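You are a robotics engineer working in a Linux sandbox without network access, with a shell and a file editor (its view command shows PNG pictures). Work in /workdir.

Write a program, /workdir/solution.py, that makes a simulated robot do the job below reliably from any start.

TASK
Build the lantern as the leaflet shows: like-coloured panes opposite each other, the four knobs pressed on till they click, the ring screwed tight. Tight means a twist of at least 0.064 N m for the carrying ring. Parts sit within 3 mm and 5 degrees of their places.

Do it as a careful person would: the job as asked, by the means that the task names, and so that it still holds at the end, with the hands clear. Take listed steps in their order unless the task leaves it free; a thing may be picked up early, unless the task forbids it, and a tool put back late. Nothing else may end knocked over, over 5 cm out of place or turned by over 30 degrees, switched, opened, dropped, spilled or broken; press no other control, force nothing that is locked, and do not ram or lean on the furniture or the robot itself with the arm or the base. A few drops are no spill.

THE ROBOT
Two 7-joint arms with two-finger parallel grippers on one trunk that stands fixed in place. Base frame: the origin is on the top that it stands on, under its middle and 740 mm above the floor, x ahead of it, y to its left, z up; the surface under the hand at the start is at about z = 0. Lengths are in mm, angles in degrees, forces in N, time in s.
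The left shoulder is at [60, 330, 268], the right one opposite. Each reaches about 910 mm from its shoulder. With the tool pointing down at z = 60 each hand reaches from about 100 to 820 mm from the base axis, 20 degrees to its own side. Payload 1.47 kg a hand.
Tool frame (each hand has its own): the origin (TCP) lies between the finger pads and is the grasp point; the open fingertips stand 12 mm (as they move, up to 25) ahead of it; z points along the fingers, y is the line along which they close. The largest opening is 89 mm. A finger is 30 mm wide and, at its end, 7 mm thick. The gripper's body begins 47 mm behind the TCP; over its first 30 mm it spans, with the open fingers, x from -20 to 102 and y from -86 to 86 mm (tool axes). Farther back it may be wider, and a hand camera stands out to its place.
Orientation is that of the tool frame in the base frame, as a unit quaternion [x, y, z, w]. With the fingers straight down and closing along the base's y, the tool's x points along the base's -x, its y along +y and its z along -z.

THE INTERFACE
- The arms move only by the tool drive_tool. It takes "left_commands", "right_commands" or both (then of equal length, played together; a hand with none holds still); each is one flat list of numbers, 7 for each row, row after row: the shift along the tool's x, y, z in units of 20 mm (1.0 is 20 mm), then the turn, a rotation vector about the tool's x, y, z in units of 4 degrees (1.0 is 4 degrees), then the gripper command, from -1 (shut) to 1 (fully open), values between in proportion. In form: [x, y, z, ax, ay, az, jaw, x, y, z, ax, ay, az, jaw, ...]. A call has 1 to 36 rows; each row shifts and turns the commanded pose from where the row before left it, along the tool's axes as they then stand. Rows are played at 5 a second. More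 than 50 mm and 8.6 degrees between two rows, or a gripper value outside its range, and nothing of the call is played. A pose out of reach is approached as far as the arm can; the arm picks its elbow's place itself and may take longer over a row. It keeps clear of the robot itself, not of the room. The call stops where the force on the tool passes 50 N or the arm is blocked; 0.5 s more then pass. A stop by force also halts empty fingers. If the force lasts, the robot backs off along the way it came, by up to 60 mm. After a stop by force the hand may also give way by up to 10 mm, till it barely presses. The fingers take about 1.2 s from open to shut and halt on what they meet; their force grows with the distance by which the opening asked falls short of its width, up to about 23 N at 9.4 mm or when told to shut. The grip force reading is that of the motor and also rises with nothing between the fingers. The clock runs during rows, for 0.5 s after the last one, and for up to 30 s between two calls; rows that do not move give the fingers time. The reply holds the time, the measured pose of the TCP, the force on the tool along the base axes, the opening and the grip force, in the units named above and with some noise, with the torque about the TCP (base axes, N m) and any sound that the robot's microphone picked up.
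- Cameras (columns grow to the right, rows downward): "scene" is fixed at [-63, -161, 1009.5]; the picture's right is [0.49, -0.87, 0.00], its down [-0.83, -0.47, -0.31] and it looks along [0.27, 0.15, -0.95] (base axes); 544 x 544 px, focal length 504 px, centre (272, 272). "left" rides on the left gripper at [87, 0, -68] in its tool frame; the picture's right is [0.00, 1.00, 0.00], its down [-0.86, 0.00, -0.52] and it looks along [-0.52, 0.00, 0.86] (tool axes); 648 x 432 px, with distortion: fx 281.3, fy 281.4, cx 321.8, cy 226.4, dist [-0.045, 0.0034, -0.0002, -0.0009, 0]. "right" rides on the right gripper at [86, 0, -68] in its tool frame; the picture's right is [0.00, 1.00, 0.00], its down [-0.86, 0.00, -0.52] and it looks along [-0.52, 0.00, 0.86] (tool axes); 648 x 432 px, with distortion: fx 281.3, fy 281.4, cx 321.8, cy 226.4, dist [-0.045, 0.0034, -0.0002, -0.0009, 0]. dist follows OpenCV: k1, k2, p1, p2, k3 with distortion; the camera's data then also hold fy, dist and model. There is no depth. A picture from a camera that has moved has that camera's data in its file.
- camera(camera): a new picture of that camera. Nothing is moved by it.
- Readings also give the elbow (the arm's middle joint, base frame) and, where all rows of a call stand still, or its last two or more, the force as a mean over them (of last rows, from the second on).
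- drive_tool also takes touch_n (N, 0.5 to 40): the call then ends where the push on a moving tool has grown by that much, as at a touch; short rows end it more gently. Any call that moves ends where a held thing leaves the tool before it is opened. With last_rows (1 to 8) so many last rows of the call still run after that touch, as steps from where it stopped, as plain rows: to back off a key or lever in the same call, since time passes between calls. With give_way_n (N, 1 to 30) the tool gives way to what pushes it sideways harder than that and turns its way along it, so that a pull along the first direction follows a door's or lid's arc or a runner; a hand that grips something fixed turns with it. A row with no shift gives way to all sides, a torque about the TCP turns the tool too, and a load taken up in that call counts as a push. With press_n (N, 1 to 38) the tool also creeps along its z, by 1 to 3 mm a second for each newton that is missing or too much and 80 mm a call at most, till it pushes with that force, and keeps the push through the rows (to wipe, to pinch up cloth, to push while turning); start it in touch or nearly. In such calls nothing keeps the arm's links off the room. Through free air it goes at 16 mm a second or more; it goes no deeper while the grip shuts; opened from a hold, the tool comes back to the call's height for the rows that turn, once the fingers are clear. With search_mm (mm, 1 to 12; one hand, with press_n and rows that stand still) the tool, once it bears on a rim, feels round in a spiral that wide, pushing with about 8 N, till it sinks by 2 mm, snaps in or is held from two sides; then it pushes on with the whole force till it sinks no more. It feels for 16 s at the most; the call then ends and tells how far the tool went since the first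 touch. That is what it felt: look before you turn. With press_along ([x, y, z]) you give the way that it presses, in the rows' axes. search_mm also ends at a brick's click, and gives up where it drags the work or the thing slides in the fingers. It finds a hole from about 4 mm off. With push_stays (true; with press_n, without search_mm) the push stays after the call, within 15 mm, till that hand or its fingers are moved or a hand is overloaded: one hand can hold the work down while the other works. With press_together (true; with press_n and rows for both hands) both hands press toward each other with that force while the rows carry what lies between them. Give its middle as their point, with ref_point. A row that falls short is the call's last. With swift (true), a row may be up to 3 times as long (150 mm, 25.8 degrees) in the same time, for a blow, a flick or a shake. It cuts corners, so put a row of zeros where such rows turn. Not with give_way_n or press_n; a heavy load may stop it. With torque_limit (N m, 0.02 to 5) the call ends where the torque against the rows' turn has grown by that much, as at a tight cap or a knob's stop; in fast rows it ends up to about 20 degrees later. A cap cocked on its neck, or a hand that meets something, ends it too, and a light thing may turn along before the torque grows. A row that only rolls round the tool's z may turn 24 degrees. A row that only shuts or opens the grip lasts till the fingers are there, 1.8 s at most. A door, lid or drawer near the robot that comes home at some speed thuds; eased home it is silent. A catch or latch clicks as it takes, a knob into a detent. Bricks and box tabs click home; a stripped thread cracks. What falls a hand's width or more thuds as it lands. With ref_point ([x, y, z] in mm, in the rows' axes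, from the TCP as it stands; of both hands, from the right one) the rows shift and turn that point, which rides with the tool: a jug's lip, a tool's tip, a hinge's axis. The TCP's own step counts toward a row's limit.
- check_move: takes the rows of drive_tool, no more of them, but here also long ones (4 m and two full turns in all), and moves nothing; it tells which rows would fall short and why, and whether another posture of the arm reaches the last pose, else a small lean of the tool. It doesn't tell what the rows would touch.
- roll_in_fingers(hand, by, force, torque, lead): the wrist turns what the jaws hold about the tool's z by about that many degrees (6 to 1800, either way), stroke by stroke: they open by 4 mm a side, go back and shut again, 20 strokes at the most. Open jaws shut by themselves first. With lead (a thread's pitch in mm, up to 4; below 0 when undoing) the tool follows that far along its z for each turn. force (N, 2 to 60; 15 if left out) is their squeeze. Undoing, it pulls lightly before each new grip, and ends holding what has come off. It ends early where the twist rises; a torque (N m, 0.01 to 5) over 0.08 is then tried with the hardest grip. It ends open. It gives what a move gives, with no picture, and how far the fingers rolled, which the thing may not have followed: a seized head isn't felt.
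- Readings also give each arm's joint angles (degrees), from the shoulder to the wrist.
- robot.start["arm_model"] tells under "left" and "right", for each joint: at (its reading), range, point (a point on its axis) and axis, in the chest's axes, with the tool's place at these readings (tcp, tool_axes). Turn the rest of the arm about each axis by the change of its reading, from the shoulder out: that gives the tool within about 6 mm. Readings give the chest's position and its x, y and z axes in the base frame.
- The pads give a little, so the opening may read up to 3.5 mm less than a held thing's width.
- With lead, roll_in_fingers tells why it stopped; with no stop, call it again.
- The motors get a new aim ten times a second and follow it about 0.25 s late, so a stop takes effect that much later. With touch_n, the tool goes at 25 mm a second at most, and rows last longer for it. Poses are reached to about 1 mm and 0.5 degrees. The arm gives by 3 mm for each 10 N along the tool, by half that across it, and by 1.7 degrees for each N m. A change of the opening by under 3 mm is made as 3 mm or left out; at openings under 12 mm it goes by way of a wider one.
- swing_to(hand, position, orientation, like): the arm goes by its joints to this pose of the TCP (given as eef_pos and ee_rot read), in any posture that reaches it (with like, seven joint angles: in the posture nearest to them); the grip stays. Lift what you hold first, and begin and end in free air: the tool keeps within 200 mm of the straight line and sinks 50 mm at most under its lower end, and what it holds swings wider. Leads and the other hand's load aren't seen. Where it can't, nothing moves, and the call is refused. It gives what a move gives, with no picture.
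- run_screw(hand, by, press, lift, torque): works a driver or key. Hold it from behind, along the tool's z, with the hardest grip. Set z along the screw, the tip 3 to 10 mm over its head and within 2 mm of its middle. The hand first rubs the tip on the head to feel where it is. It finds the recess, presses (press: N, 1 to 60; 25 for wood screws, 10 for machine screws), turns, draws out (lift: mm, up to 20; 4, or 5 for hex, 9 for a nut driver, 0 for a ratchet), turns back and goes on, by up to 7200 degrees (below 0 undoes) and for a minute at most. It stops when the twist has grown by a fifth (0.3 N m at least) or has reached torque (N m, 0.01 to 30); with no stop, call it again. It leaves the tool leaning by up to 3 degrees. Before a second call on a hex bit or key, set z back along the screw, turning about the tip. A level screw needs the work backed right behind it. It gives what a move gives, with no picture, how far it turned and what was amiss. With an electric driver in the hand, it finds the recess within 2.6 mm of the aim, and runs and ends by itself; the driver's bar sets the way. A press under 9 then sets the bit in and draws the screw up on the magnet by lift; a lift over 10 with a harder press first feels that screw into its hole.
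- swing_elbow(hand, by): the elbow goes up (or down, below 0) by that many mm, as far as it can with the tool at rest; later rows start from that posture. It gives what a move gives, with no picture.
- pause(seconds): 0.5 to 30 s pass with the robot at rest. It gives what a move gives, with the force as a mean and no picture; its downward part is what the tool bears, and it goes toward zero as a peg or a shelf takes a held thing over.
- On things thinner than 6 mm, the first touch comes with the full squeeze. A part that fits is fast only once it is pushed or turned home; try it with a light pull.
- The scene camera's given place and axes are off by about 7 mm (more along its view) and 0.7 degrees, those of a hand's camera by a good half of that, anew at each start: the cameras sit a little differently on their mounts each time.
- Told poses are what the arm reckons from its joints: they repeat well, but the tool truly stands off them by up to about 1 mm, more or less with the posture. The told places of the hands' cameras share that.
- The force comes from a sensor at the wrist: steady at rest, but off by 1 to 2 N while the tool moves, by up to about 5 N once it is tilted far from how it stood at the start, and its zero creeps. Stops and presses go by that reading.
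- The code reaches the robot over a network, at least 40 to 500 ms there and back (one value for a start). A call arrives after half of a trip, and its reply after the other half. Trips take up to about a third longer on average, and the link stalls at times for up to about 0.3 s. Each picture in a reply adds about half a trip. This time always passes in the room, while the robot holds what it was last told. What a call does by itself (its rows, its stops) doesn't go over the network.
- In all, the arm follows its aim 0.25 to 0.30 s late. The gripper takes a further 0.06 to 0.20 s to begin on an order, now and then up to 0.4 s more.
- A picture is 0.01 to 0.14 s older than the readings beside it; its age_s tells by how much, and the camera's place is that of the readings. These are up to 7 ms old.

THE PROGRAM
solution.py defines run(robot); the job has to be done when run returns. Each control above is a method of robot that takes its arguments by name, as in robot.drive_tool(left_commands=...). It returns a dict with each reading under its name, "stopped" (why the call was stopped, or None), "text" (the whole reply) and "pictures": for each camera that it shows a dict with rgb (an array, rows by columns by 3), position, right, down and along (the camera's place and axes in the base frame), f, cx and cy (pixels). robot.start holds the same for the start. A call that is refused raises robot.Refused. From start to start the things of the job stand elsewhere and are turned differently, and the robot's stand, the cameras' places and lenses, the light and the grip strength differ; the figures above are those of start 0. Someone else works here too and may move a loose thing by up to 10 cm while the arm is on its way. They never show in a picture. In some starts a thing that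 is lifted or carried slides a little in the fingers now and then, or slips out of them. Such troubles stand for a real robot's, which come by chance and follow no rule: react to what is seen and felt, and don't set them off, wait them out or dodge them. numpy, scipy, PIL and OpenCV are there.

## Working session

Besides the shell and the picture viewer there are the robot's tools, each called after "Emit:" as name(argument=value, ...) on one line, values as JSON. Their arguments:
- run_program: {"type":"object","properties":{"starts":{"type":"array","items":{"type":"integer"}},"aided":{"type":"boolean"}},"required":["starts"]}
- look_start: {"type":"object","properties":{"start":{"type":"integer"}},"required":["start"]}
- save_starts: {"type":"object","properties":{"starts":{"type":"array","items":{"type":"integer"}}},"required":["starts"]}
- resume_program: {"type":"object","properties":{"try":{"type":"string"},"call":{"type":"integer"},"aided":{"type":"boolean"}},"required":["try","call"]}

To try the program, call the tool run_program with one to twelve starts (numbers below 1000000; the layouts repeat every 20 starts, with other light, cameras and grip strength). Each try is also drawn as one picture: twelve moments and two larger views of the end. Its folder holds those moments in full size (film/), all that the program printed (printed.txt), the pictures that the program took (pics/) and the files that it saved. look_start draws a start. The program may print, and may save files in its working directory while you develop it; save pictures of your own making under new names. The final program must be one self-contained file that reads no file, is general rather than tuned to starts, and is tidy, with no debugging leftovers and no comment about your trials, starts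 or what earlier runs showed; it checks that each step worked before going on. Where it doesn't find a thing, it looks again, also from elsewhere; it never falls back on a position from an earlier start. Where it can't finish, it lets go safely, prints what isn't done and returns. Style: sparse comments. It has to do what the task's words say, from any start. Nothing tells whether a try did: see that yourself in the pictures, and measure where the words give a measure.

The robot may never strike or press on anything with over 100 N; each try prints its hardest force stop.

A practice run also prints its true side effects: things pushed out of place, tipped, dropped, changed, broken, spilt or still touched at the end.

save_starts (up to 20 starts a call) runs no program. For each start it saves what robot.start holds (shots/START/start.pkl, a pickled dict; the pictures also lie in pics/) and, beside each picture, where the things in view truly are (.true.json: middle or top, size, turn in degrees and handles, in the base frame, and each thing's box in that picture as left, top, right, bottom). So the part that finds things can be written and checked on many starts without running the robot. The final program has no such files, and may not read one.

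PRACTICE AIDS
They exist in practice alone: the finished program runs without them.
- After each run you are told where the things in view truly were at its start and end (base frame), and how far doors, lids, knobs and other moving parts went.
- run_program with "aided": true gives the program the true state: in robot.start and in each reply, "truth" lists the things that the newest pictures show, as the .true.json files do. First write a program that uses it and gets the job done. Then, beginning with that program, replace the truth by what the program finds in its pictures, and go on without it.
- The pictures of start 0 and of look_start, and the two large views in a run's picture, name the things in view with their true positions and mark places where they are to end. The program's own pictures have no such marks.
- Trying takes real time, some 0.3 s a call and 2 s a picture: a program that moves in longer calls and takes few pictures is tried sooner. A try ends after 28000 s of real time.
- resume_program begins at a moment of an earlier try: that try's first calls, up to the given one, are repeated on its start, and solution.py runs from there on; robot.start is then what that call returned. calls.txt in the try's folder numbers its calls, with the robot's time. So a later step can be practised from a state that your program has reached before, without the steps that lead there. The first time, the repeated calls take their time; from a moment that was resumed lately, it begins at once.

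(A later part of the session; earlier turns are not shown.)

```bash
cd /workdir && cat src/p6.py
```

```text
# ---------------------------------------------------------------- grasps

Grasp = namedtuple('Grasp', 'tool held width opening cost dig', defaults=[0])

# A standing part: how far down its axis the fingertips go, its width there and the opening to come with.
UPRIGHT = {PLINTH: (38.8, 41, 54), BURNER: (16, 42, 56), POST: (75, 14, 32), PANE: (56, 3, 22), ROOF: (42, 24, 44),
           KNOB: (7.5, 16, 28), RING: (23, 6, 26)}
# A lying part: the place on its axis to hold it by, its offset in the fingers and how far they reach past it.
# The first hold leaves the part's foot free, so that it can be fitted.
LYING = {BURNER: [(25, 0, 9)], KNOB: [(13, -7, 5.8)], RING: [(30, 0, 4.2), (6, 10, 5.5)]}


def upright_grasps(part):
    tip, width, opening = UPRIGHT[part.kind]
    grasps = []
    for lean in (0, 14, -14) if part.kind is ROOF else (0,):
        held = turn(x=180) @ shift(z=-fingertip(width)) @ turn(y=lean) @ shift(z=-tip)
        if part.kind is PLINTH:
            # The jaws seat best on the boss midway between the multiples of 30 degrees.
            ways = [(part.pose, held @ turn(z=yaw)) for yaw in range(15, 360, 30)]
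        else:
            ways = [(part.pose @ turn(z=yaw), held) for yaw in range(0, 360, part.kind.period)]
        dig = min(4, 1 + 2 * part.misses) * (part.kind is PLINTH)
        grasps += [Grasp(pose @ inverse(held), held, width, opening, abs(lean) / 3, dig) for pose, held in ways]
    return grasps


def grasp_from_above(part, place, offset, depth, skew, lean, cant, slack, cost):
    frame = flat(*moved(part.pose, (0, 0, place)), heading(part.pose[:3, 2]) + 180 + skew)
    frame = frame @ turn(y=lean) @ turn(x=cant) @ DOWN @ shift(-offset)
    x, y, z = moved(inverse(frame) @ part.pose, part.kind.points).T
    y = y[(np.abs(x) < 16) & (z < depth + 3)]
    width = np.ptp(y)
    tool = frame @ shift(0, y.min() + width / 2, depth - fingertip(width))
    return Grasp(tool, inverse(tool) @ part.pose, width, width + slack, cost)


def fitting_grasps(part):
    """Grasps in which the part can go straight to its seat, the best first."""
    if part.upright or part.kind not in SMALL:
        yield from upright_grasps(part)
    elif part.kind is BURNER:
        for cost, (lean, cant) in enumerate(product((-30, -15, -42, 0), (0, -12, 12))):
            yield grasp_from_above(part, *LYING[BURNER][0], 0, lean, cant, 14, cost)
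    elif not part.leaning and abs(tilt(part.pose) - part.kind.lying[0]) < 10:
        for slack in (11, 6):
            yield grasp_from_above(part, *LYING[part.kind][0], 0, 0, 0, slack, 11 - slack)


@lru_cache(None)
def variations():
    """Ways of coming at a part, each with its cost, the plainest first."""
    skews = {0: 0, 22: 3.5, 45: 10, 68: 12, 90: 9, 112: 12, 135: 10, 158: 3.5}
    ways = product(skews, (0, 180), (0, 14, -14, 28, -28, 42, -42), (0, 14, -14), (0, 7, -7, 11, -11), (0, 2, 3.5), (11, 6))
    return sorted((skews[skew] + abs(lean) / 7 + abs(cant) / 4 + offset ** 2 / 40 + less * 1.5 + (11 - slack) * 0.6,
                   skew - half_turn, lean, cant, offset, less, slack)
                  for skew, half_turn, lean, cant, offset, less, slack in ways)


def grasps_clash(a, b):
    """Whether two hands would be in each other's way."""
    boxes = gripper_boxes(a.tool, a.width) + gripper_boxes(a.tool, a.opening)
    return any(room_along([b.tool], cloud_of(opening), boxes) < 3 for opening in (b.width, b.opening))


@lru_cache(None)
def crosswise_grasps(kind):
    """Grasps on a post or a pane that stands at the origin; those that leave its top free cost less."""
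    model = Part(kind, np.eye(4))
    if kind is POST:
        full, slacks, rolls, places, depths = 14, (16, 7), [0], (50, 38, 62, 26, 75, 90), (5.5, 2)
    else:
        full, slacks, rolls, places, depths = 78, (11, 6), (90, 81, 99, 72, 108), (46, 32, 60, 18, 75), (9, 4.5, 0.3)
    ways = [(shift(z=35) @ turn(z=180) @ shift(z=-fingertip(UPRIGHT[kind][1])), *UPRIGHT[kind][1:], 2, 0)]
    for place, depth, slack, roll, angle in product(places, depths, slacks, rolls, range(-150, 151, 15)):
        (sine, _, cosine), (width, slant, _) = np.abs(turn(y=angle)[:3, 2]), np.abs(turn(z=roll - rolls[0])[:3, 0]) * full
        if sine > 0.45 and (kind is POST or cosine < 0.01 + (depth > 1) * depth / 8):
            reach = (depth + slant / 2 - 15.5 * cosine) / sine
            tool = flat(0, 0, place, roll) @ turn(y=angle) @ DOWN @ shift(z=reach - fingertip(width))
            cost = abs(place - places[0]) / 8 + (depths[0] - depth) * 0.8 + (slacks[0] - slack) * 0.7 + slant / 4
            ways.append((tool, width, width + slack, cost + 4 * cosine + (angle > 0), 2.7 * (depth < 1)))
    for x, z, angle, opening in product((0, -27, 27), (12, 46, 81), range(0, 360, 20), (22, 14)) if kind is PANE else ():
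        tool = shift(x, 0, z) @ turn(y=angle) @ DOWN @ shift(z=10 - fingertip(3))
        if model.boxes()[0].distance(moved(tool, UP * -22)) > 0:
            ways.append((tool, 3, opening, 4 + np.hypot(x, z - 46) / 15 + (22 - opening) / 2, 0))
    grasps = [Grasp(tool, inverse(tool), *rest) for tool, *rest in ways]
    return [grasp._replace(cost=grasp.cost + 20 * all(grasps_clash(grasp, other) for other in upright_grasps(model)))
            for grasp in grasps if room_along([grasp.tool], cloud_of(grasp.opening), model.boxes()) > 2]


def long_grasps(part):
    """Grasps on a fallen post or pane from above, the best first; a post rolls square as the fingers shut on it."""
    grasps = []
    for roll, grasp in product(range(0, 360, 15 if part.kind is POST else 180), crosswise_grasps(part.kind)):
        tool = part.pose @ turn(z=roll) @ grasp.tool
        if tilt(tool) > 112:
            grasps.append(grasp._replace(tool=tool, cost=grasp.cost + (180 - tilt(tool) + abs((roll + 45) % 90 - 45)) / 8))
    return sorted(grasps, key=lambda grasp: grasp.cost)


def any_grasps(part):
    """Grasps that will do for laying the part down elsewhere or for handing it over, the best first."""
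    if part.kind in LONG:
        yield from long_grasps(part)
        return
    if part.upright:
        yield from upright_grasps(part)
    for cost, skew, lean, cant, offset, less, slack in variations():
        for place, shifted, depth in LYING[part.kind]:
            by_socket = part.kind is RING and shifted
            aside = offset / 3 + shifted * np.cos(np.radians(skew)) if by_socket else offset
            grasp = grasp_from_above(part, place, aside, depth - less, skew, lean, cant, slack, cost)
            if grasp.width < 26 if by_socket else not (part.kind is RING and part.leaning and abs(skew) != 90):
                yield grasp


# ---------------------------------------------------------------- routes

Route = namedtuple('Route', 'hand top near goal joints cost grasp', defaults=[None])


def cloud_of(opening, kind=None, held=None):
    """The gripper's points in the tool frame, with those of its load."""
    points, room = gripper_cloud(round(opening))
    if kind is None:
        return points, room
    return np.vstack([points, moved(held, kind.cloud)]), np.r_[room, np.zeros(len(kind.cloud))]


def room_along(poses, cloud, boxes, least=-np.inf):
    room = 40
    for pose in poses:
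        room = clearance(moved(pose, cloud[0]), cloud[1], boxes, room, least)
        if room < least:
            break
    return room


def follow(scene, hand, joints, poses):
    """The posture in which the arm ends when it follows the poses from a posture, or None."""
    path = [joints]
    for pose in poses:
        reached = hand.arm.solve(pose, path[-1], 12)
        if not len(reached) or np.abs(reached[0] - path[-1]).max() > 40:
            return None
        path.append(reached[0])
    return path[-1] if scene.arm_room(hand, path[1:]) >= 0 else None


def plan_route(scene, hand, goal, opening, back, load=(), without=(), kind=None, least=0.8):
    """The way down from flying height to a pose by way of a pose near it, or None.

    load is (kind, pose in the tool frame); it is kept clear from the near pose up. kind is what the fingers come
    around: a small part may be, and a long one must be, approached along the tool's axis.
    """
    boxes = scene.obstacles(without, hand)
    bare, loaded = cloud_of(opening), cloud_of(opening, *load)
    room = room_along([goal], bare, boxes)
    postures = hand.postures(goal) if room >= least else []
    axis, aloft = -goal[:3, 2], min(3, 2 * least + 1.4)
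    inward = UP + 0.5 * turn(z=heading(np.array([340, 0]) - goal[:2, 3]))[:3, 0]
    fallen = [box for part in without if kind in LONG and part.state == 'loose' for box in part.boxes()]
    ways = [(UP, UP)] + [(axis, UP), (axis, axis)] * bool(kind in SMALL and 0.5 < axis[2] < 0.99) + [(UP, inward)]
    if kind in LONG:
        asides = (0, 0.3, -0.3) + (0.7, -0.7) * bool(fallen)
        ways = ways * bool(axis[2] > 0.99 or fallen) + list(product([axis + aside * goal[:3, 0] for aside in asides], (UP, inward)))
    for first, second in ways if postures else ():
        near = shift(*first * back) @ goal
        rise = max(10, scene.height() + 40 - moved(near, loaded[0])[:, 2].min())
        top = shift(*second * rise / second[2]) @ near
        if (room_along(along(goal, near, 12), bare, boxes, least) < least or room_along(along(goal, near, 6), bare, fallen) < 1
                or room_along(along(near, top, 25), loaded, boxes, aloft) < aloft or room_along([top], loaded, boxes) < 12
                or first is not UP and room_along(along(goal, near, 12)[1:], loaded, boxes) < -2 * (kind in LONG)):
            continue
        for posture in postures[:3]:
            joints = follow(scene, hand, posture, through([goal, near, top], 60))
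            if joints is not None and not hand.bars(goal, joints):
                cost = hand.arm.strain(posture)[0] + hand.effort(joints) + 2 * max(0, 2 - room)
                return Route(hand, top, near, goal, joints, cost)
    return None


def easiest(routes, batch=6, shunned=()):
    """The routes that exist, sorted by their cost a few at a time; those like a shunned one come last."""
    def fresh(route):
        failures = sum(alike(route.goal, other.goal) for other in shunned)
        if failures:
            stale.append(route._replace(cost=route.cost + 10 * failures))
        return not failures

    stale, routes = [], filter(fresh, filter(None, routes))
    while some := list(islice(routes, batch)):
        yield from sorted(some, key=lambda route: route.cost + sum(route.hand is other.hand for other in shunned) / 2)
    yield from sorted(stale, key=lambda route: route.cost)


def pick_routes(scene, hands, part, grasps, least=0.8):
    boxes = scene.obstacles([part])
    backs = {POST: [64], PANE: [55, 110], ROOF: [55]}.get(part.kind, [50])[:1 + (part.state == 'loose')]
    for grasp in grasps:
        if all(room_along([grasp.tool], cloud_of(opening), boxes, least) >= least for opening in (grasp.width, grasp.opening)):
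            for hand in hands:
                load = () if part.kind is PLINTH or part.state == 'offered' else (part.kind, grasp.held)
                routes = (plan_route(scene, hand, grasp.tool, grasp.opening, back, load, [part], part.kind, least) for back in backs)
                for route in islice(filter(None, routes), 1):
                    yield route._replace(cost=route.cost + grasp.cost, grasp=grasp)


def pushes(scene, part):
    """Shifts along the ground that would bring a part more into the open, the best first."""
    boxes, points = scene.obstacles([part]), moved(part.pose, part.kind.cloud)
    cloud, least = cloud_of(min(86, 2 * part.kind.half.max() + 10)), min(0, clearance(points, np.zeros(len(points)), boxes)) - 1.5

    def possible(way):
        ahead = way / length(way)
        behind = part.middle + ahead * (((points - part.middle) @ ahead).min() - 12) + 10 * UP
        swept = np.vstack([points + way * share for share in span(0.1, 1, 0.1)])
        return min(box.distance(behind) for box in boxes) > 6 and clearance(swept, np.zeros(len(swept)), boxes) > least

    def freedom(way):
        place = part.middle + way
        tools = [flat(*place[:2], scene.level(place) + 9, yaw) @ turn(y=lean) @ DOWN @ shift(z=-fingertip(40))
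                 for yaw in range(0, 360, 45) for lean in (0, 18, -18)]
        rooms = np.clip([room_along([tool], cloud, boxes) for tool in tools], -30, 4)
        return np.sort(rooms)[12:].mean() - length(place - (320, 0, 0)) / 150 - length(way) / 80

    ways = [turn(z=heading(scene.tray[:3, 0]) + yaw)[:3, 0] * far for yaw in range(0, 360, 15) for far in (35, 70, 110)]
    ways = sorted(filter(possible, ways), key=freedom, reverse=True)[:16]
    return [way for way in ways if freedom(way) > freedom(np.zeros(3)) - 1]


def push_routes(scene, hands, part, least):
    """Routes that set shut fingers down behind a part; the grasp's pose is where they then push it to."""
    boxes, cloud = scene.obstacles([part]), cloud_of(0)
    ground = FELT * (moved(part.pose, part.kind.points)[:, 2].min() > FELT / 2)
    stances = product((90, -90, 70, -70, 110, -110, 0, 180), (0, 12, -12, 23, -23), (0, 14, -14, 28, -28), (0, 5, -5, 10, -10))
    stances = sorted(stances, key=lambda stance: abs(abs(stance[0]) - 90) / 3 + np.abs(stance[1:]) @ (0.4, 0.4, 1))
    for way, (yaw, lean, cant, aside) in product(pushes(scene, part), stances):
        tool = turn(z=yaw) @ turn(y=lean) @ turn(x=cant) @ DOWN
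        tips = moved(tool, grid(span(-15.5, 15.5, 2), (-7, 0, 7), [fingertip(0)]))
        offset = np.r_[(0, aside) - tips[:, :2].mean(0), (1.5 if part.kind is PANE else 2.5) - tips[:, 2].min()]
        _, y, z = (tips + offset).T
        meeting = ((np.abs(y) < 0.3 * part.kind.half.max()) & (z < 1.4 * part.kind.lying[1])).any()
        tool = flat(*part.middle[:2], ground, heading(way)) @ shift(*offset) @ tool
        if meeting and room_along([tool], cloud, boxes, least) >= least:
            behind = (shift(*way * -back / length(way)) @ tool for back in range(12, 200, 3))
            start = next(pose for pose in behind if room_along([pose], cloud, part.boxes()) > 5)
            end = shift(*way * (1 + 5 / length(way))) @ start
            for hand in hands if room_along(along(start, end, 12), cloud, boxes, least) >= least else ():
                route = plan_route(scene, hand, start, 0, 50, kind=KNOB, least=least)
                if route and follow(scene, hand, route.joints, through([route.top, route.near, start, end], 60)) is not None:
                    yield route._replace(grasp=Grasp(end, None, 0, 0, 0))


def drags(scene, pane):
    """Shifts and a last turn that would bring a lying pane to where it can be taken; the shortest first."""
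    boxes, face = scene.things([pane]), grid(span(-39, 39, 5), [0], span(0, 93, 5))
    on_tray, cloud = scene.from_edge(pane.middle) < 55, (face, np.full(len(face), 2))
    laid = Part(PANE, PANE.pose((*pane.middle[:2], FELT * on_tray + 1.5), heading(pane.pose[:3, 2]), 90))
    tools = [grasp.tool for grasp in long_grasps(laid) if grasp.dig and grasp.opening > 88 and tilt(grasp.tool) > 179]
    beside = [box for box in boxes if room_along([laid.pose], cloud, [box]) > 0]
    for x, y, spin in sorted(grid(span(-135, 135, 15), span(-135, 135, 15), span(-90, 90, 30)), key=length)[19:]:
        way, edge = scene.tray[:3, :2] @ (x, y), scene.from_edge(laid.middle + scene.tray[:3, :2] @ (x, y))
        ends = [shift(*way), flat(*laid.middle + way, spin) @ shift(*-laid.middle)]
        if ((edge < -20 if on_tray else edge > 62) and room_along([end @ laid.pose for end in ends], cloud, boxes, 5) > 5
                and any(room_along([ends[1] @ tool], cloud_of(89), boxes, 7) > 7 for tool in tools)):
            ways = ([np.eye(4), shift(*stop), *ends] for stop in (way / 2, scene.tray[:3, 1] * y, scene.tray[:3, 0] * x))
            yield from islice((way for way in ways
                               if room_along(through([change @ laid.pose for change in way], 15), cloud, beside, 0) > 0), 1)


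def drag_routes(scene, hands, pane):
    """Routes that set the fingertips on a lying pane; the grasp's poses are those through which they then drag it."""
    normal, boxes = pane.pose[:3, 1], scene.things([pane])
    places = moved(pane.pose, [(0, 0, 46), (0, 0, 30), (0, 0, 63), (-13, 0, 46), (13, 0, 46)])
    ways = islice(drags(scene, pane), 10 * (abs(normal[2]) > 0.85))
    for way, place, yaw, lean in product(ways, places, (0, 180, 30, 210, 150, 330, 60, 240, 120, 300, 90, 270), (0, 18, -18)):
        tool = flat(*place, heading(normal) + yaw) @ turn(y=lean) @ DOWN @ shift(15.5 * np.sign(lean), 0, -fingertip(36))
        tools = [change @ tool for change in way]
        for hand in hands if room_along(through(tools, 15), cloud_of(36), boxes, 2) > 2 else ():
            route = plan_route(scene, hand, raised(tools[0], 18), 36, 30)
            if route and follow(scene, hand, route.joints, through([route.top, *tools], 60)) is not None:
                yield route._replace(grasp=Grasp(tools, None, 36, 36, 0))


# How a part goes into its seat: how far above it the two first meet, from how far above the seat is looked at,
# how far short the part may stop, the push that tells a touch, the opening that lets go, and where the seat is
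# felt for, across the fingers and along their closing line. A post swings in the fingers with every touch.
Fit = namedtuple('Fit', 'entry hover slack touch release probes', defaults=[
    [(0, 0)] + [point[:2] for radius, count in ((2.3, 6), (4.4, 10))
                for point in sorted(circle(radius, 0, count), key=lambda point: abs(point[1]))]])
FITS = {BURNER: Fit(6, 40, 3.5, 5, 58), PANE: Fit(94, 128, 5.5, 6, 22),
        POST: Fit(16, 48, 7, 5, 32, [(0, 0), (-1.8, 0), (1.8, 0), (0, 1.8), (0, -1.8)]),
        ROOF: Fit(14, 110, 6, 7, 44), KNOB: Fit(10, 34, 3.5, 5, 28), RING: Fit(10, 34, 2.2, 5, 48)}


def seat_routes(scene, hand, kind, held, seat):
    for yaw in range(0, 360, kind.period if kind in (POST, PANE, ROOF) else 15):
        yield plan_route(scene, hand, seat @ turn(z=yaw) @ inverse(held), FITS[kind].release, FITS[kind].hover, (kind, held))


def press_routes(scene, hands, knob):
    """Routes that bring shut fingers onto a knob's tip: their side if the tool is level already, else their end."""
    tip = moved(knob.pose, UP * 26)
    ways = [(hand, hand.aim, (-15, 0, fingertip(0) - 12)) for hand in hands if hand.aim[2, 0] > 0.98]
    # Under a push the arm gives way outward; the finger's width is laid that way.
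    ways += [(hand, turn(z=heading(tip - hand.base) + yaw) @ DOWN, (0, 3.5, fingertip(0)))
             for yaw in (0, 180, 30, 210, -30, 150, 90, 270) for hand in sorted(hands, key=lambda hand: length(tip - hand.base))]
    for hand, tool, contact in ways:
        goal = shift(*(tip - moved(tool, contact))) @ tool
        route = plan_route(scene, hand, goal, 0, 16, without=[knob])
        yield route and route._replace(grasp=Grasp(goal, inverse(goal) @ knob.pose, 0, 0, 0))


def vantages(scene, hands, place, distance):
    """Routes to poses from which a camera looks at a place."""
    for farther, lean in ((0, 8), (30, 20), (70, 31), (130, 8), (130, 20), (200, 14), (200, 31)):
        for yaw, hand in product(range(0, 360, 45), hands):
            tool = flat(*place, yaw) @ turn(y=lean) @ DOWN
            tool = tool @ shift(*-moved(CAMERA, (0, 0, distance + farther)))
            eye = moved(tool, CAMERA[:3, 3])
            if not any(box.hides(eye, place + UP * 8 - eye, 0, 0.85) for box in scene.things()):
                route = plan_route(scene, hand, tool, 89, 0, least=10)
                yield route and route._replace(cost=route.cost + farther / 10)


def offer_routes(scene, giver, taker, grasp, site):
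    """Routes on which a hand holds its load out, beside the site, for a grasp that is given in the load's frame."""
    kind, own = giver.part.kind, inverse(giver.held)
    level = np.eye(4)
    level[:3, :3] = Rotation.align_vectors((0, -giver.side, 0), own[:3, 2] - grasp.tool[:3, 2])[0].as_matrix()

    def cost(pose):
        axes, (x, y, z) = pose[:3, :3] @ (own + grasp.tool)[:3, 2], moved(pose, kind.middle)
        return 3 * axes[2] - axes[0] + z / 100 + abs(y) / 200 - min(160, length((x, y) - site[:2, 3])) / 50

    poses = [flat(x, y, z, yaw) @ turn(y=spin) @ level @ shift(*-kind.middle)
             for x, y, z, yaw, spin in product((320, 420), (-140, 0, 140), (230, 310), (0, -25, 25), range(0, 360, 30))]
    for pose in sorted(poses, key=cost)[:150]:
        route = plan_route(scene, giver, pose @ own, giver.opening, 70, (kind, giver.held), kind=kind, least=10)
        joints = route and follow(scene, giver, route.joints, through([route.top, route.near, route.goal], 60))
        if joints is not None:
            there, later = copy(giver), copy(scene)
            there.pose, there.joints, there.part = route.goal, joints, Part(kind, pose, state='offered')
            later.hands, later.parts = [there, taker], scene.parts + [there.part]
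            for other in pick_routes(later, [taker], there.part, [grasp._replace(tool=pose @ grasp.tool)], 2):
                yield route._replace(cost=route.cost + other.cost + cost(pose), grasp=grasp)


def rest_routes(scene, later, takers, hand, opening):
    """Routes that lay a hand's load down where each of the takers could later pick it up for fitting."""
    kind, pose = hand.part.kind, hand.part.pose
    slope, height = (0, kind.half[2]) if hand.part.upright else kind.lying
    places = grid(span(170, 510, 20), span(-420, 420, 20), [25])
    free = np.min([box.distance(places) for box in scene.things() + later.things()], 0)
    costs = np.minimum(free, 110) / -40 + length(places - hand.pose[:3, 3]) / 400 + np.abs(places[:, 1]) / 300
    costs += [1.5 * (scene.level(place) == 0) + 99 * (abs(scene.from_edge(place)) < 32) for place in places]
    points, room = cloud_of(opening, kind, hand.held)
    costs += 99 * (free < 42)
    while costs.min() < 50:
        place = places[np.argmin(costs)]
        costs[length(places - place) < 35] = 99
        for direction in range(0, 360, 45):
            laid = Part(kind, kind.pose((*place[:2], scene.level(place) + height), direction, slope))
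            if not all(any(pick_routes(later, [taker], laid, islice(fitting_grasps(laid), 4), 1.1)) for taker in takers):
                continue
            for share in (1, 0.6, 0):
                change = turn(z=direction) @ turn(y=share * (slope - tilt(pose))) @ turn(z=-heading(pose[:3, 2]))
                tool = change @ pose @ inverse(hand.held)
                tool[:3, 3] += laid.middle - moved(tool @ hand.held, kind.middle)
                tool = raised(tool, scene.level(place) + 1 - (moved(tool, points)[:, 2] - room).min())
                if moved(tool @ hand.held, kind.points)[:, 2].min() < scene.level(place) + 7:
                    route = plan_route(scene, hand, tool, opening, 45, (kind, hand.held))
                    yield route and route._replace(cost=route.cost + 5 * (1 - share))
```

```bash
cd /workdir && cat src/p9.py
```

```text
# ---------------------------------------------------------------- the job

PITCH = 1
TIGHT = 0.095


class Seat:
    """A place in the plinth's frame, and the part that has been put there."""

    def __init__(self, kind, pose, red=False):
        self.kind, self.pose, self.red = kind, pose, red
        self.part, self.fast, self.misses, self.turned = None, False, 0, 0

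    @property
    def filled(self):
        return self.part is not None and self.part.state == 'fitted'

    @property
    def done(self):
        return self.filled and (self.fast or self.kind not in (KNOB, RING))

    def takes(self, part):
        return self.kind is part.kind and self.red == part.red and not self.filled


def lantern_seats():
    return ([Seat(BURNER, shift(z=PLINTH_HEIGHT))]
            + [Seat(POST, shift(43 * i, 43 * j, 22)) for i, j in CORNERS]
            + [Seat(PANE, turn(z=yaw) @ shift(0, 43, PLINTH_HEIGHT), yaw % 180 > 0) for yaw in (90, 270, 0, 180)]
            + [Seat(ROOF, shift(z=133))]
            + [Seat(KNOB, shift(43 * i, 43 * j, 138)) for i, j in CORNERS]
            + [Seat(RING, shift(z=193))])


class Job(Porter):
    """Builds the lantern, one step after the other."""

    def __init__(self, robot):
        super().__init__(robot)
        # A fit to a poor picture can also end in a numerical error.
        self.troubles = Failed, robot.Refused, ValueError, LookupError, StopIteration, cv2.error
        self.seats, self.tidied = lantern_seats(), []

    # ---- the plinth and the room around it

    def choose_site(self):
        """A place on the tray for the lantern, square to it and as far from the small parts as can be."""
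        scene = self.scene
        small = scene.small_parts()
        stuck = [part for part in small if not any(self.routes_to(part, any_grasps(part), 1))]
        yaw = 90 * round(heading((inverse(scene.tray) @ self.plinth.pose)[:3, 0]) / 90)

        def cost(site):
            gaps = [(block(site, 64, 0, 99).distance(part.middle) - part.kind.half.max(), part in stuck) for part in small]
            return (((site[0, 3] - 300) / 25) ** 2 + (site[1, 3] / 90) ** 2 + apart(site, self.plinth.pose) / 150
                    + sum((1 + 9 * hard) * (3 * (gap < 10) + 2 * ramp(gap, 70, 10)) for gap, hard in gaps))

        def works(site):
            posts = [box for seat in self.seats if seat.kind is POST for box in Part(POST, site @ seat.pose).boxes()]
            grasps = [upright_grasps(pane)[0].tool for pane in scene.of(PANE)]
            return (block(site, 64, 0, 99).distance(moved(scene.tray, (*PEGS[0], 20))) > 10
                    and room_along(grasps, cloud_of(22), posts) > 3)

        sites = [scene.tray @ flat(x, y, FELT, yaw) for x in span(-40, 40, 10) for y in span(-60, 70, 10)]
        return next(filter(works, sorted(sites, key=cost)))

    def on_site(self, part):
        points = moved(part.pose, part.kind.points)
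        return clearance(points, np.full(len(points), 8), Part(LANTERN, self.site).boxes()) < 0

    def tidy(self, stage):
        """Takes up a small part that lies on the site, or that could not be taken once the lantern stands."""
        for part in self.scene.small_parts():
            if not part.handy:
                later, near = self.scene.later(part.kind, self.site), block(self.site, 64, 0, 99).distance(part.middle) < 90
                grasps = chain(fitting_grasps(part), [] if near else any_grasps(part))
                part.handy = not self.on_site(part) and any(pick_routes(later, self.hands, part, grasps, 1.1))
                log('TIDY', part.kind.name, part.middle) if not part.handy else None  #D
                if not part.handy and self.failures < 4 and self.pick_anyhow(part):
                    return
        self.tidied.append(stage)

    def plan(self):
        self.site = self.choose_site()
        log('SITE', ps(self.site), 'plinth', ps(self.plinth.pose))  #D

    def plinth_ways(self):
        """Free ways for the plinth to its site, the lowest first; on the lowest it is only lightened and slid."""
        scene, pose = self.scene, self.plinth.pose
        start = flat(*pose[:2, 3], FELT, heading(pose[:3, 0]))
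        end = min((self.site @ turn(z=yaw) for yaw in range(0, 360, 90)), key=lambda pose: length(rotation_between(start, pose)))
        sagging, boxes = (PLINTH.cloud - 6 * UP, np.zeros(len(PLINTH.cloud))), scene.things([self.plinth])
        least = min(5, room_along([start], sagging, boxes) - 0.5, room_along([end], sagging, boxes) - 0.5)
        stops = [between(start, end, 0.5) @ shift(*place) for place in grid(span(-150, 150, 30), span(-150, 150, 30), [0])]
        stops = [stop @ turn(*rotation_between(stop, other)) for stop in stops + [start, end] for other in (stop, start, end)
                 if scene.from_edge(stop[:3, 3]) < max(-10, scene.from_edge(start[:3, 3]) + 1)]
        stops.sort(key=lambda stop: round(apart(start, stop) + apart(stop, end)))
        for height in (2, 12, 24, 34, 56, 90)[int(scene.from_edge(start[:3, 3]) > 35):]:
            ways = ([raised(pose, height) for pose in (start, stop, end)] for stop in stops)
            yield from islice((way for way in ways if room_along(through(way, 10), sagging, boxes, least) >= least), 5)

    def can_carry(self, hand, joints, tools):
        return (room_along(through(tools, 15), cloud_of(42), self.scene.obstacles([self.plinth], hand), 0) >= 0
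                and follow(self.scene, hand, joints, through(tools, 60)) is not None)

    def set_plinth(self):
        scene, plinth = self.scene, self.plinth
        if plinth.state == 'lost':
            self.search(plinth)
        if plinth.state == 'lost':
            raise Failed('the plinth is not found')
        if any(map(self.on_site, scene.small_parts())):
            self.site, self.tidied = None, []
            raise Failed('the site is not free')
        if plinth.state == 'held':
            self.set_down(self.loaded())

        def leads_on(route, way):
            tools = [route.top] + [pose @ inverse(route.grasp.held) for pose in way]
            return not route.hand.bars(route.goal, route.joints) and self.can_carry(route.hand, route.joints, tools)

        routes = list(self.routes_to(plinth, upright_grasps(plinth), 24))
        hand = self.grab(plinth, (route for way in self.plinth_ways() for route in routes if leads_on(route, way)), plinth)
        ways = ([pose @ inverse(hand.held) for pose in way] for way in self.plinth_ways())
        way = next((way for way in ways if self.can_carry(hand, hand.joints, way) and hand.can_go(*way)), None)
        if way is None:
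            raise Failed('the plinth cannot be brought to its site')
        log('  way', *[ps(pose @ hand.held) for pose in way])  #D
        for pose, step in zip(way, (2, 6, 6)):
            hand.way_out = [raised(pose, 50), raised(pose, 150)]
            self.move(hand, pose, step=step, twist=2.5)
        self.set_down(hand)
        pose = self.sight(hand.look('plinth_down'), plinth, plinth.pose)
        if pose is None or apart(pose, self.site) > 10:
            plinth.lose(plinth.pose)
            raise Failed('the plinth is not on its site')
        self.site = plinth.pose = flat(*pose[:2, 3], FELT, heading(pose[:3, 0]))
        plinth.state = 'fitted'

    def set_down(self, hand):
        """Lowers the load until what is under it bears it, and lets go."""
        lowest = moved(hand.aim @ hand.held, hand.part.kind.points)[:, 2].min()
        hand.go(raised(hand.aim, -4 - lowest), step=3, touch_n=9 if hand.part is self.plinth else 4)
        hand.way_out = [raised(hand.aim, 55), raised(hand.aim, 170)]
        self.let_go(hand, hand.opening + 16, 'loose')

    # ---- fitting parts

    def can_fit(self, hand, held, seat):
        return any(seat_routes(self.scene, hand, seat.kind, held, self.plinth.pose @ seat.pose))

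    def seat_for(self, part):
        return next(seat for seat in self.seats if seat.takes(part))

    def search(self, part):
        """Also sees whether a lost post or pane has dropped into its seat."""
        super().search(part)
        if part.kind in LONG and part.state == 'loose' and part.upright:
            for seat in self.seats:
                if seat.takes(part) and apart(part.pose, self.plinth.pose @ seat.pose) < 3:
                    seat.part, part.state = part, 'fitted'

    def fetch(self, seat):
        """Picks up a part of a seat's kind: for fitting if that can be done, else so that it can be made handier."""
        kind, known = seat.kind, {}

        def routes(part):
            def fits(route):
                key = route.hand, part.red, tuple(np.round(route.grasp.held[:3].ravel() * 3))
                if key not in known:
                    known[key] = self.can_fit(route.hand, route.grasp.held, self.seat_for(part))
                return known[key]

            return self.routes_to(part, fitting_grasps(part), 6, fits)

        if kind is not ROOF and any(self.push(part) for part in self.scene.of(kind, 'loose') if part.misses > 2):
            return None
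        for state in ('loose', 'racked') if self.failures < 3 else ('racked', 'loose'):
            parts = sorted(self.scene.of(kind, state), key=lambda part: not part.inspected)
            options = [(route.cost - 3 * part.inspected + 50 * (part.red != seat.red), index)
                       for index, part in enumerate(parts) for route in islice(routes(part), 1)]
            rough = [part for part in parts if state == 'loose' and kind is not ROOF and not part.inspected]
            if options:
                part = parts[min(options)[1]]
                return self.inspect(part) if part in rough else self.pick(part, routes(part), self.seat_for(part))
            if state == 'loose' and kind is not ROOF and any(map(self.pick_anyhow, parts)):
                return None
            if rough:
                return self.inspect(rough[0])
        for part in self.scene.of(kind, 'loose') * (kind is not ROOF):
            if self.push(part):
                return None
            part.inspected = self.failures % 4 < 3
        for part in self.scene.of(kind, 'lost')[:1]:
            self.search(part)
        raise Failed(f'no {kind.name} can be taken')

    def put_down(self, hand):
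        """Lays a small part down for a hand that can fit it."""
        seat = next(seat for seat in self.seats if not seat.done)
        takers = self.hands
        if seat.kind is hand.part.kind and self.plinth.state == 'fitted':
            model = Part(seat.kind, seat.kind.pose((0, 0, 0), 0, seat.kind.lying[0]))
            held = next(fitting_grasps(model)).held
            takers = [taker for taker in (hand, self.other(hand)) if self.can_fit(taker, held, seat)][:1]
        self.lay_down(hand, takers)

    def mount(self, seat):
        """Fits the part in the hand to its seat."""
        hand, fit = self.loaded(), FITS[seat.kind]
        part = hand.part
        seat.misses += 1
        if part.kind in SMALL and seat.misses % 2 == 0:
            hand.bound_for = None
        routes = seat_routes(self.scene, hand, part.kind, hand.held, self.plinth.pose @ seat.pose)
        route = self.approach(easiest(routes, 12, self.shunned))
        if hand.slipping:
            raise Failed(f'the {part.kind.name} is slipping')
        place = seat.pose @ turn(z=heading((inverse(self.plinth.pose @ seat.pose) @ route.goal @ hand.held)[:3, 0]))
        view = hand.look('over_' + part.kind.name)
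        if part.kind not in (KNOB, RING):
            self.sight_load(hand, view)
        else:  #D
            tlog(view, Part(part.kind, view.tool @ hand.held, state='held'))  #D
        self.sight_lantern(hand, view)
        goal = self.plinth.pose @ place @ inverse(hand.held)
        near = raised(goal, fit.hover)
        self.move(hand, near)
        hand.way_out.insert(0, near)
        hand.heard = ''
        try:
            self.lower(hand, goal, fit)
        except Failed:
            # A part that slips out now may well drop into its seat; the checks that follow will tell.
            if hand.part or part.kind in LONG:
                raise
        seat.part, seat.fast, seat.turned = part, 'snap' in hand.heard and part.kind is KNOB, 0
        part.pose, part.state = self.plinth.pose @ place, 'fitted'
        self.let_go(hand, fit.release)
        if part.kind not in (KNOB, RING):
            self.confirm(hand, part)
        else:  #D
            tlog(hand.look('done_' + part.kind.name), part)  #D

    def click(self, seat):
        """Presses a knob home with the shut fingers."""
        knob = seat.part
        route = self.approach(easiest(press_routes(self.scene, self.hands, knob), 1, self.shunned))
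        hand = route.hand
        if route.goal[2, 2] < -0.9:
            self.sight_lantern(hand, hand.look('press'))
        goal = knob.pose @ inverse(route.grasp.held)
        hand.way_out.insert(0, raised(goal, 16))
        self.move(hand, hand.way_out[0])
        rest = hand.force
        hand.go(raised(goal, -8), step=2, touch_n=4)
        log('  tip at %.1f' % (hand.pose[2, 3] - goal[2, 3]))  #D
        if not hand.stopped:
            knob.lose(knob.pose)
            raise Failed('the knob is not on its pin')
        before, hand.heard = hand.pose[2, 3], ''
        for force in (25, 32, 38):
            if not hand.heard:
                self.press(hand, force, rest)
        if 'snap' not in hand.heard or 'pop' in hand.heard:
            self.move(hand, raised(goal, 6), step=4)
            hand.go(raised(goal, -8), step=2, touch_n=4)
            log('  tip now at %.1f' % (hand.pose[2, 3] - goal[2, 3]))  #D
            if not hand.stopped or hand.pose[2, 3] > max(before - 1.2, goal[2, 3] - 1.5):
                raise Failed('the knob does not click')
        seat.fast = True
        self.move(hand, hand.way_out[0], step=8)
        hand.way_out.pop(0)

    def stroke(self, hand, rest, most):
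        """Turns the ring, in small steps where it resists; gives the angle and whether it is tight."""
        start, angle, careful, twists = hand.aim, 0, 0, [0]
        while angle < (most + 20 if careful else most - 3):
            if careful:
                hand.go(hand.aim @ turn(z=1.2), wait=2)
                careful -= 1
                twists.append(hand.torque[2] - rest)
                if twists[-1] > 1.5 * TIGHT or min(twists[-2:]) > TIGHT:
                    return angle, True
            else:
                step = min(60, most - angle)
                hand.go(hand.aim @ shift(z=PITCH * step / 400) @ turn(z=step), twist=10, torque_limit=0.05)
                careful = 30 if hand.stopped else 0
            angle = (rotation_between(start, hand.aim)[2] + 90) % 360 - 90
        return angle, False

    def screw(self, seat):
        """Turns the ring down by its hoop, stroke by stroke, until it is tight."""
        ring = seat.part
        route = self.approach(self.routes_to(ring, [grasp._replace(opening=46) for grasp in upright_grasps(ring)], 4))
        hand, ring.pose = route.hand, route.grasp.tool @ route.grasp.held
        view = hand.look('ring')
        self.sight_lantern(hand, view)
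        tlog(view, ring)  #D
        self.reach(route, ring)
        for _ in range(20):
            if hand.roll > 60:
                for _ in range(2):
                    self.move(hand, hand.aim @ turn(z=-90), twist=22)
            hand.drive(hand.still(3))
            rest = hand.torque[2]
            hand.grip(0)
            if hand.opening < 3:
                hand.grip(46)
                ring.lose(ring.pose)
                raise Failed('the ring is not on its thread')
            angle, tight = self.stroke(hand, rest, min(180, 95 - hand.roll))
            seat.turned += angle
            ring.pose = ring.pose @ shift(z=-PITCH * angle / 360) @ turn(z=-angle)
            hand.grip(46)
            log('  turned %.0f' % seat.turned, tight, 'roll %.0f' % hand.roll)  #D
            if tight:
                tlog(hand.look('tight'), ring)  #D
                seat.fast = seat.turned > 3 * 360
                break
        if not seat.fast:
            raise Failed('the ring does not go down on its thread')

    # ---- the order of the steps

    def next_step(self):
        """The first thing that remains to be done, with its arguments; None once the lantern is built."""
        hand = self.loaded()
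        seat = next((seat for seat in self.seats if not seat.done), None)
        if not self.surveyed:
            return self.survey,
        if hand and hand.part is self.plinth:
            return self.set_plinth,
        if hand and (hand.offering or hand.slipping):
            return self.separate if hand.offering else self.put_back, hand
        if hand and hand.bound_for and self.plinth.state == 'fitted':
            return self.mount, hand.bound_for
        if hand:
            return (self.put_down, hand) if hand.part.kind in SMALL else (self.hand_over, hand, self.seat_for(hand.part))
        if seat is None:
            return None
        for part in self.scene.parts:
            if part.state == 'lost' and not part.sought:
                return self.search, part
        if self.site is None:
            return self.plan,
        stage = seat.kind if self.plinth.state == 'fitted' else PLINTH
        if stage not in self.tidied + [POST, KNOB, RING]:
            return self.tidy, stage
        if stage is PLINTH:
            return self.set_plinth,
        if not seat.filled:
            return self.fetch, seat
        return self.click if seat.kind is KNOB else self.screw, seat

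    def progress(self):
        return self.surveyed + (self.surveyed and self.plinth.state == 'fitted') + sum(seat.done for seat in self.seats)

    def build(self):
        """Takes the steps until the lantern stands or too many of them have led nowhere."""
        best, steps, trouble = 0, 0, 'the steps lead nowhere'
        while step := self.next_step():
            if steps > 45 or self.failures > 12:
                raise Failed(trouble)
            steps, self.route = steps + 1, None
            for hand in self.hands:
                hand.may_flip = self.failures > 3 or hand.part is not None and flipped(hand.joints)
                hand.barred = hand.barred * (steps > 1 and self.failures % 5 < 4)
            log('STEP', step[0].__name__, *[getattr(getattr(a, 'kind', a), 'name', '') for a in step[1:]], '@%.0f' % self.hands[0].reply['time'])  #D
            try:
                step[0](*step[1:])
            except self.troubles as error:
                log('FAILED', error, '' if isinstance(error, Failed) else 'EXC ' + __import__('traceback').format_exc())  #D
                self.failures, trouble = self.failures + 1, error
                self.shunned += [self.route] * bool(self.route)
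            if self.progress() > best:
                best, steps, self.failures, self.shunned = self.progress(), 0, 0, []

    def finish(self):
        """Puts down what is still held and takes the hands away."""
        for attempt in range(4):
            with suppress(*self.troubles):
                hand = self.loaded()
                if hand and hand.offering:
                    self.separate(hand)
                if hand and (hand.part is self.plinth or attempt > 1):
                    self.set_down(hand)
                elif hand and hand.part.kind in SMALL:
                    self.lay_down(hand, [])
                elif hand:
                    self.put_back(hand)
                for hand in self.hands:
                    self.park(hand)

    def undone(self):
        return ', '.join(dict.fromkeys(seat.kind.name for seat in self.seats if not seat.done))


def run(robot):
    job = Job(robot)
    try:
        job.build()
    except Exception as error:
        print(f'Not done: {job.undone()} ({error}).')
        log('EXC', __import__('traceback').format_exc())  #D
    job.finish()
```

```bash
cd /workdir && cat dev/lib.py | head -60; cat dev/u7.py; cat src/p7.py
```

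```text
import pickle,glob,sys,time,re,os
sys.path.insert(0,'/workdir/dev')
from mont import mont
for _f in sorted(glob.glob('/workdir/src/p*.py')): exec(compile(open(_f).read(),_f,'exec'))
VERB=[0]
def tlog(*a): pass
def log(*a):
    if VERB[0]: print(*a)
np.set_printoptions(suppress=True,linewidth=170,precision=2)
def LV(n,lenses):
    r=pickle.load(open(n if n.endswith('.pkl') else '/workdir/runs/'+n+'.pkl','rb'));h,c=list(r['pictures'].items())[0]
    st=r['state'];v=View(c,lenses.setdefault(h,Lens()),np.array(st[h+'_eef_pos']),st[h+'_opening']);v.truth=r.get('truth');v.hand=h;v.state=st;v.name=n;return v
def draw(v,X,s=2,box=None,col=(255,0,255),m=12,size=None):
    uv=v.project(np.asarray(X)[:,:3]);im=v.rgb[:,:,::-1]
    if box is None: box=(0,0,im.shape[1],im.shape[0])
    if box=='auto':
        lo=np.clip(uv.min(0)-m,0,[640,424]).astype(int);hi=np.maximum((uv.max(0)+m).astype(int),lo+8);box=(*lo,*hi)
    im=np.ascontiguousarray(im[box[1]:box[3],box[0]:box[2]])
    if size: s=size/max(im.shape[:2])
    im=cv2.resize(im,None,fx=s,fy=s,interpolation=cv2.INTER_CUBIC)
    for u in ((uv-box[:2]+.5)*s-.5).clip(-99,3000): cv2.circle(im,(int(u[0]*16),int(u[1]*16)),12,col,-1,cv2.LINE_AA,4)
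    return im
def cut(v,o,a,b,ar,br,s=10,step=5,gamma=.8):
    i=np.arange(ar[0],ar[1],1/s);j=np.arange(br[1],br[0],-1/s)
    X=np.array(o,float)+i[None,:,None]*np.array(a,float)+j[:,None,None]*np.array(b,float)
    uv=v.project(X).astype(np.float32)
    im=cv2.remap(v.rgb[:,:,::-1].copy(),uv[...,0],uv[...,1],cv2.INTER_CUBIC)
    im=(255*(im/255.)**gamma).astype(np.uint8);ov=im.copy()
    for x in range(-(-ar[0]//step)*step,ar[1],step):
        X=int((x-ar[0])*s);cv2.line(ov,(X,0),(X,im.shape[0]),(255,255,0),1);cv2.putText(im,str(x),(X+2,12),0,.38,(0,255,255),1)
    for y in range(-(-br[0]//step)*step,br[1],step):
        Y=int((br[1]-y)*s);cv2.line(ov,(0,Y),(im.shape[1],Y),(255,255,0),1);cv2.putText(im,str(y),(2,Y-2),0,.38,(0,255,255),1)
    return cv2.addWeighted(im,.75,ov,.25,0)
def TT(v,k): return [t for t in v.truth if k in t['name']]
def tpose(t): return flat(*t['centre'][:2],t['foot_top_z'][0],t['yaw'])
def ps(p): return '(%.1f %.1f %.1f | yaw %.1f tilt %.1f dir %.0f)'%(*p[:3,3],heading(p[:3,0]),tilt(p),heading(p[:3,2]))
def RV(run,n):
    f=glob.glob('/workdir/runs/%s/%03d_*.pkl'%(run,n))[0];r=pickle.load(open(f,'rb'));h,c=list(r['pictures'].items())[0];st=r['state']
    L=Lens();L.fix=r['fix'];L.offsets=[r['offset']]*9;L.felt=r.get('felt',L.felt);v=View(c,L,np.array(st[h+'_eef_pos']),st[h+'_opening']);v.truth=r.get('truth');v.hand=h;v.state=st;v.name=f;v.held=r.get('held');v.scene=r.get('scene');return v
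KINDS={k.name:k for k in (KNOB,RING,BURNER,POST,PANE,ROOF,PLINTH)}
def SC(v):
    S=Scene(FAKE);S.tray=v.scene['tray'];S.leaflet=v.scene['leaflet']
    for k,p,s,l,r in v.scene['parts']: S.parts.append(Part(KINDS[k],p,state=s));S.parts[-1].leaning=l;S.parts[-1].red=r
    return S
class _F:
    offering=False
    def __init__(s,n,y): s.name=n;s.base=np.array([60,y,268.])
FAKE=[_F('left',330),_F('right',-330)]
exec(open('/workdir/dev/case.py').read())
J=JOB('030_start183',118);S=J.scene
pane=[p for p in S.of(PANE,'lost')][0]
pose=flat(492.9,33.7,3.9,175)@turn(y=76.6)@turn(z=-90);pane.locate(pose);print(ps(pose),pane.middle,ps(S.tray),ps(S.leaflet),ps(J.plinth.pose))
print([(p.kind.name,p.middle.round()) for p in S.small_parts()])
D=list(islice(drags(S,pane),10));print([(c[2][:2,3].round().tolist(),round(heading(c[3][:3,0]))) for c in D])
print(len(list(islice(drag_routes(S,J.hands,pane),3))))
G=long_grasps(pane);boxes=S.obstacles([pane])
L=[(min(room_along([g.tool],cloud_of(o),boxes) for o in (g.width,g.opening)),i) for i,g in enumerate(G)]
for _,k in sorted(L)[::-1][:4]:
        g=G[k];out=[]
        for o in (g.width,g.opening):
            P,R=cloud_of(o)
            for b in boxes:
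                d=b.distance(moved(g.tool,P))-R;i=d.argmin()
                if d[i]<1: out.append('%.1f box%s pt%s'%(d[i],b.pose[:3,3].round().astype(int).tolist(),P[i].round().astype(int).tolist()))
        print('   w%.0f o%.0f'%(g.width,g.opening),g.tool[:3,2],'dig',g.dig,out)
# ---------------------------------------------------------------- moving the hands

class Crew:
    """Moves the two hands about the scene, one at a time."""

    def __init__(self, robot):
        self.hands = [Hand(robot, 'left'), Hand(robot, 'right')]
        self.scene = Scene(self.hands)
        self.route, self.shunned, self.sweeps = None, [], 0
        SCENE[0] = self.scene  #D

    def loaded(self):
        return next((hand for hand in self.hands if hand.part), None)

    def other(self, hand):
        return self.hands[hand is self.hands[0]]

    def cloud(self, hand, sag=0):
        """The hand's points, with its load sunk so far in the fingers."""
        load = (hand.part.kind, shift(z=sag * (hand.part.kind in LONG)) @ hand.held) if hand.part else ()
        return cloud_of(max(0, hand.opening), *load)

    def move(self, hand, pose, **options):
        hand.go(pose, **options)
        if hand.stopped:
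            raise Failed(f'the {hand.name} hand was stopped ({hand.stopped})')

    def leave(self, hand):
        """Goes back up the way that the hand came."""
        while hand.way_out:
            self.move(hand, hand.way_out[0], step=40)
            hand.way_out.pop(0)

    def fly(self, hand, pose, joints):
        """Swings to a pose at flying height, by way of higher postures if need be."""
        self.leave(hand)
        boxes, cloud = self.scene.obstacles(hand=hand), self.cloud(hand)
        high = hand.postures(flat(340, 230 * hand.side, 440, 135 * hand.side) @ DOWN)[0]
        lifted = [np.r_[high[:4], wrist[4:]] for wrist in (hand.joints, (hand.joints + joints) / 2, joints)]
        aside = hand.postures(hand.parking)[0]
        ways = [[aside]] + [[np.r_[aside[:6], roll]] for roll in (hand.joints[6], joints[6], 0)]
        if not flipped(hand.joints) and not flipped(joints):
            ways = [lifted[1:2], [high], lifted[::2], [lifted[0], high, lifted[2]]] + ways[:1]
        ends = [hand.joints, joints]
        least = min(10, room_along(hand.arm.forward(ends)[0], cloud, boxes) - 1)
        least_for_arm = min(0, self.scene.arm_room(hand, ends) - 3)
        for stops in [[]] + ways:
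            legs = zip([hand.joints, *stops], [*stops, joints])
            path = np.vstack([np.linspace(a, b, int(np.abs(a - b).max() / 4) + 2) for a, b in legs])
            if (room_along(hand.arm.forward(path)[0], cloud, boxes, least) >= least
                    and self.scene.arm_room(hand, path) >= least_for_arm):
                if all(map(hand.swing, stops)) and hand.swing(joints, pose):
                    return True
                if hand.stopped:
                    raise Failed(f'the {hand.name} hand was stopped ({hand.stopped})')
        log('   no flight', hand.joints, joints)  #D
        return False

    def park(self, hand):
        if not hand.parked:
            hand.parked = any(self.fly(hand, hand.parking, joints) for joints in hand.postures(hand.parking)[:3])
            if not hand.parked:
                away = shift(0, 60 * hand.side, 70) @ hand.aim
                if room_along(along(hand.aim, away, 15), self.cloud(hand), self.scene.obstacles(hand=hand)) > 5:
                    hand.way_out = [away]
                raise Failed(f'the {hand.name} hand cannot get out of the way')

    def cuts_across(self, route):
        """Whether the hand can go straight on to the route's near pose."""
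        hand = route.hand
        return (hand.way_out and length(rotation_between(hand.aim, route.near)) < 100 and apart(hand.aim, route.near) < 330
                and all(room_along(along(hand.aim, route.near, 15), self.cloud(hand, sag), self.scene.obstacles(hand=hand), least)
                        >= least for sag, least in ((0, 6), (27, 0)))
                and follow(self.scene, hand, hand.joints, along(hand.aim, route.near, 60) + [route.goal]) is not None
                and hand.can_go(route.near, route.goal, route.near, route.top))

    def approach(self, routes):
        """Takes a hand to the near pose of the first of the routes that works."""
        for route in islice(routes, 12):
            hand, self.route = route.hand, route
            log(' route', hand.name, 'cost %.1f' % route.cost, ps(route.goal), route.joints.round())  #D
            if not self.other(hand).offering:
                self.park(self.other(hand))
            hand.parked = False
            direct = self.cuts_across(route)
            if direct:
                self.move(hand, route.near, step=40, wait=1)
            elif not (self.fly(hand, route.top, route.joints) and hand.can_go(route.near, route.goal)):
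                hand.barred.append(route)
                continue
            hand.way_out = [route.top]
            if hand.part is None:
                hand.open(route.grasp.opening if route.grasp else 89)
            if not direct:
                self.move(hand, route.near, wait=1)
            if apart(hand.pose, route.near) < 4:
                return route
        raise Failed('no hand can get there')

    def views_of(self, place, count, distance=175, hands=None):
        """Pictures of a place from different sides; where it is looked at again, from new ones."""
        def likeness(route):
            eye = moved(route.goal, CAMERA[:3, 3]) - place
            return max(eye @ (view.origin - place) / length(eye) / length(view.origin - place) for view in views)

        def cost(route):
            return route.cost + route.hand.effort(route.joints) + 5 * sum(alike(route.goal, other.goal) for other in self.shunned)

        more = filter(None, vantages(self.scene, hands or self.hands, place, distance))
        routes = list(islice(more, 14))
        views = [self.approach(sorted(routes, key=cost)).hand.look('view')]
        self.shunned.append(self.route)
        with suppress(Failed):
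            while len(views) < count:
                others = [route for route in routes if likeness(route) < 0.9]
                if not others and len(views) == 1:
                    others = list(islice((route for route in chain(routes, more) if likeness(route) < 0.975), 8))
                views.append(self.approach(sorted(others, key=cost)).hand.look('view'))
        return views

    def sweep(self):
        """Pictures of the whole table from straight above, from other places than the last times."""
        dx, dy = ((0, 0), (-60, -70), (70, 60), (-60, 60), (70, -70))[self.sweeps % 5]
        self.sweeps += 1
        views = []
        for hand in sorted(self.hands, key=lambda hand: hand.parked):
            for x, y in ((250, 80), (250, 250), (250, 420), (410, 420), (410, 250), (410, 80)):
                tool = flat(x + dx, (y + dy) * hand.side, self.scene.height() + 180, 90 * hand.side) @ turn(y=31) @ DOWN
                route = plan_route(self.scene, hand, tool @ shift(*-CAMERA[:3, 3]), 89, 0, least=5)
                if route:
                    with suppress(Failed):
                        views.append(self.approach([route]).hand.look('sweep'))
        if not views:
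            raise Failed('no hand can look over the table')
        return views

    def ease(self, hand, rest):
        """Backs off until the force on the tool is as it was at rest."""
        hand.aim = hand.pose
        for _ in range(4):
            if length(hand.force - rest) > 2:
                hand.go(shift(*(hand.force - rest) * (0.2, 0.2, 0.42)) @ hand.aim, step=3, wait=1)
                hand.aim = hand.pose

    def press(self, hand, force, rest):
        """Presses straight down for a moment."""
        hand.drive(hand.still(8), press_n=force, press_along=(-UP @ hand.pose[:3, :3]).tolist())
        self.ease(hand, rest)

    def lower(self, hand, goal, fit):
        """Lowers the load into its seat; where it meets a rim, it lifts the load and tries beside it."""
        rest, edge = hand.force, np.inf
        for across, aside in fit.probes:
            seat = shift(*(np.cross(UP, goal[:3, 1]) * across + goal[:3, 1] * aside)) @ goal
            hand.go(raised(seat, fit.entry + 4 if edge == np.inf else edge + 4), step=5, touch_n=fit.touch)
            if not hand.stopped:
                seat = shift(*0.8 * (hand.aim - hand.pose)[:2, 3]) @ seat
                hand.go(raised(seat, fit.entry + 3), wait=1, touch_n=fit.touch)
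            if not hand.stopped:
                hand.go(raised(seat, fit.entry - 6), step=1.5, touch_n=fit.touch)
            if not hand.stopped:
                hand.go(raised(seat, -8), step=3.5, touch_n=fit.touch)
            short = hand.pose[2, 3] - goal[2, 3]
            log('  probe %.1f %.1f short by %.1f' % (across, aside, short), hand.force - rest)  #D
            if 2 < short < fit.entry - 2.5:
                self.press(hand, 11, rest)
                short = hand.pose[2, 3] - goal[2, 3]
                log('  pressed, short by %.1f' % short)  #D
            if -fit.slack - 2 < short < min(fit.slack, edge - fit.entry / 3):
                return
            edge = max(short, min(edge - 1, fit.entry))
            self.move(hand, raised(hand.aim, edge + 4 - short), step=4)
            if not max(-fit.slack, fit.entry - 20) < short < fit.entry + 8:
                break
        raise Failed(f'the {hand.part.kind.name} does not go into its seat')

    def let_go(self, hand, opening, state=None):
        if hand.part and state:
            hand.part.pose, hand.part.state = hand.pose @ hand.held, state
        hand.part = None
        hand.grip(opening)
        self.move(hand, between(hand.aim, hand.way_out[0], min(1, 25 / max(1, apart(hand.aim, hand.way_out[0])))), step=8)
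        self.move(hand, hand.way_out[0], wait=1)
        hand.way_out.pop(0)
```

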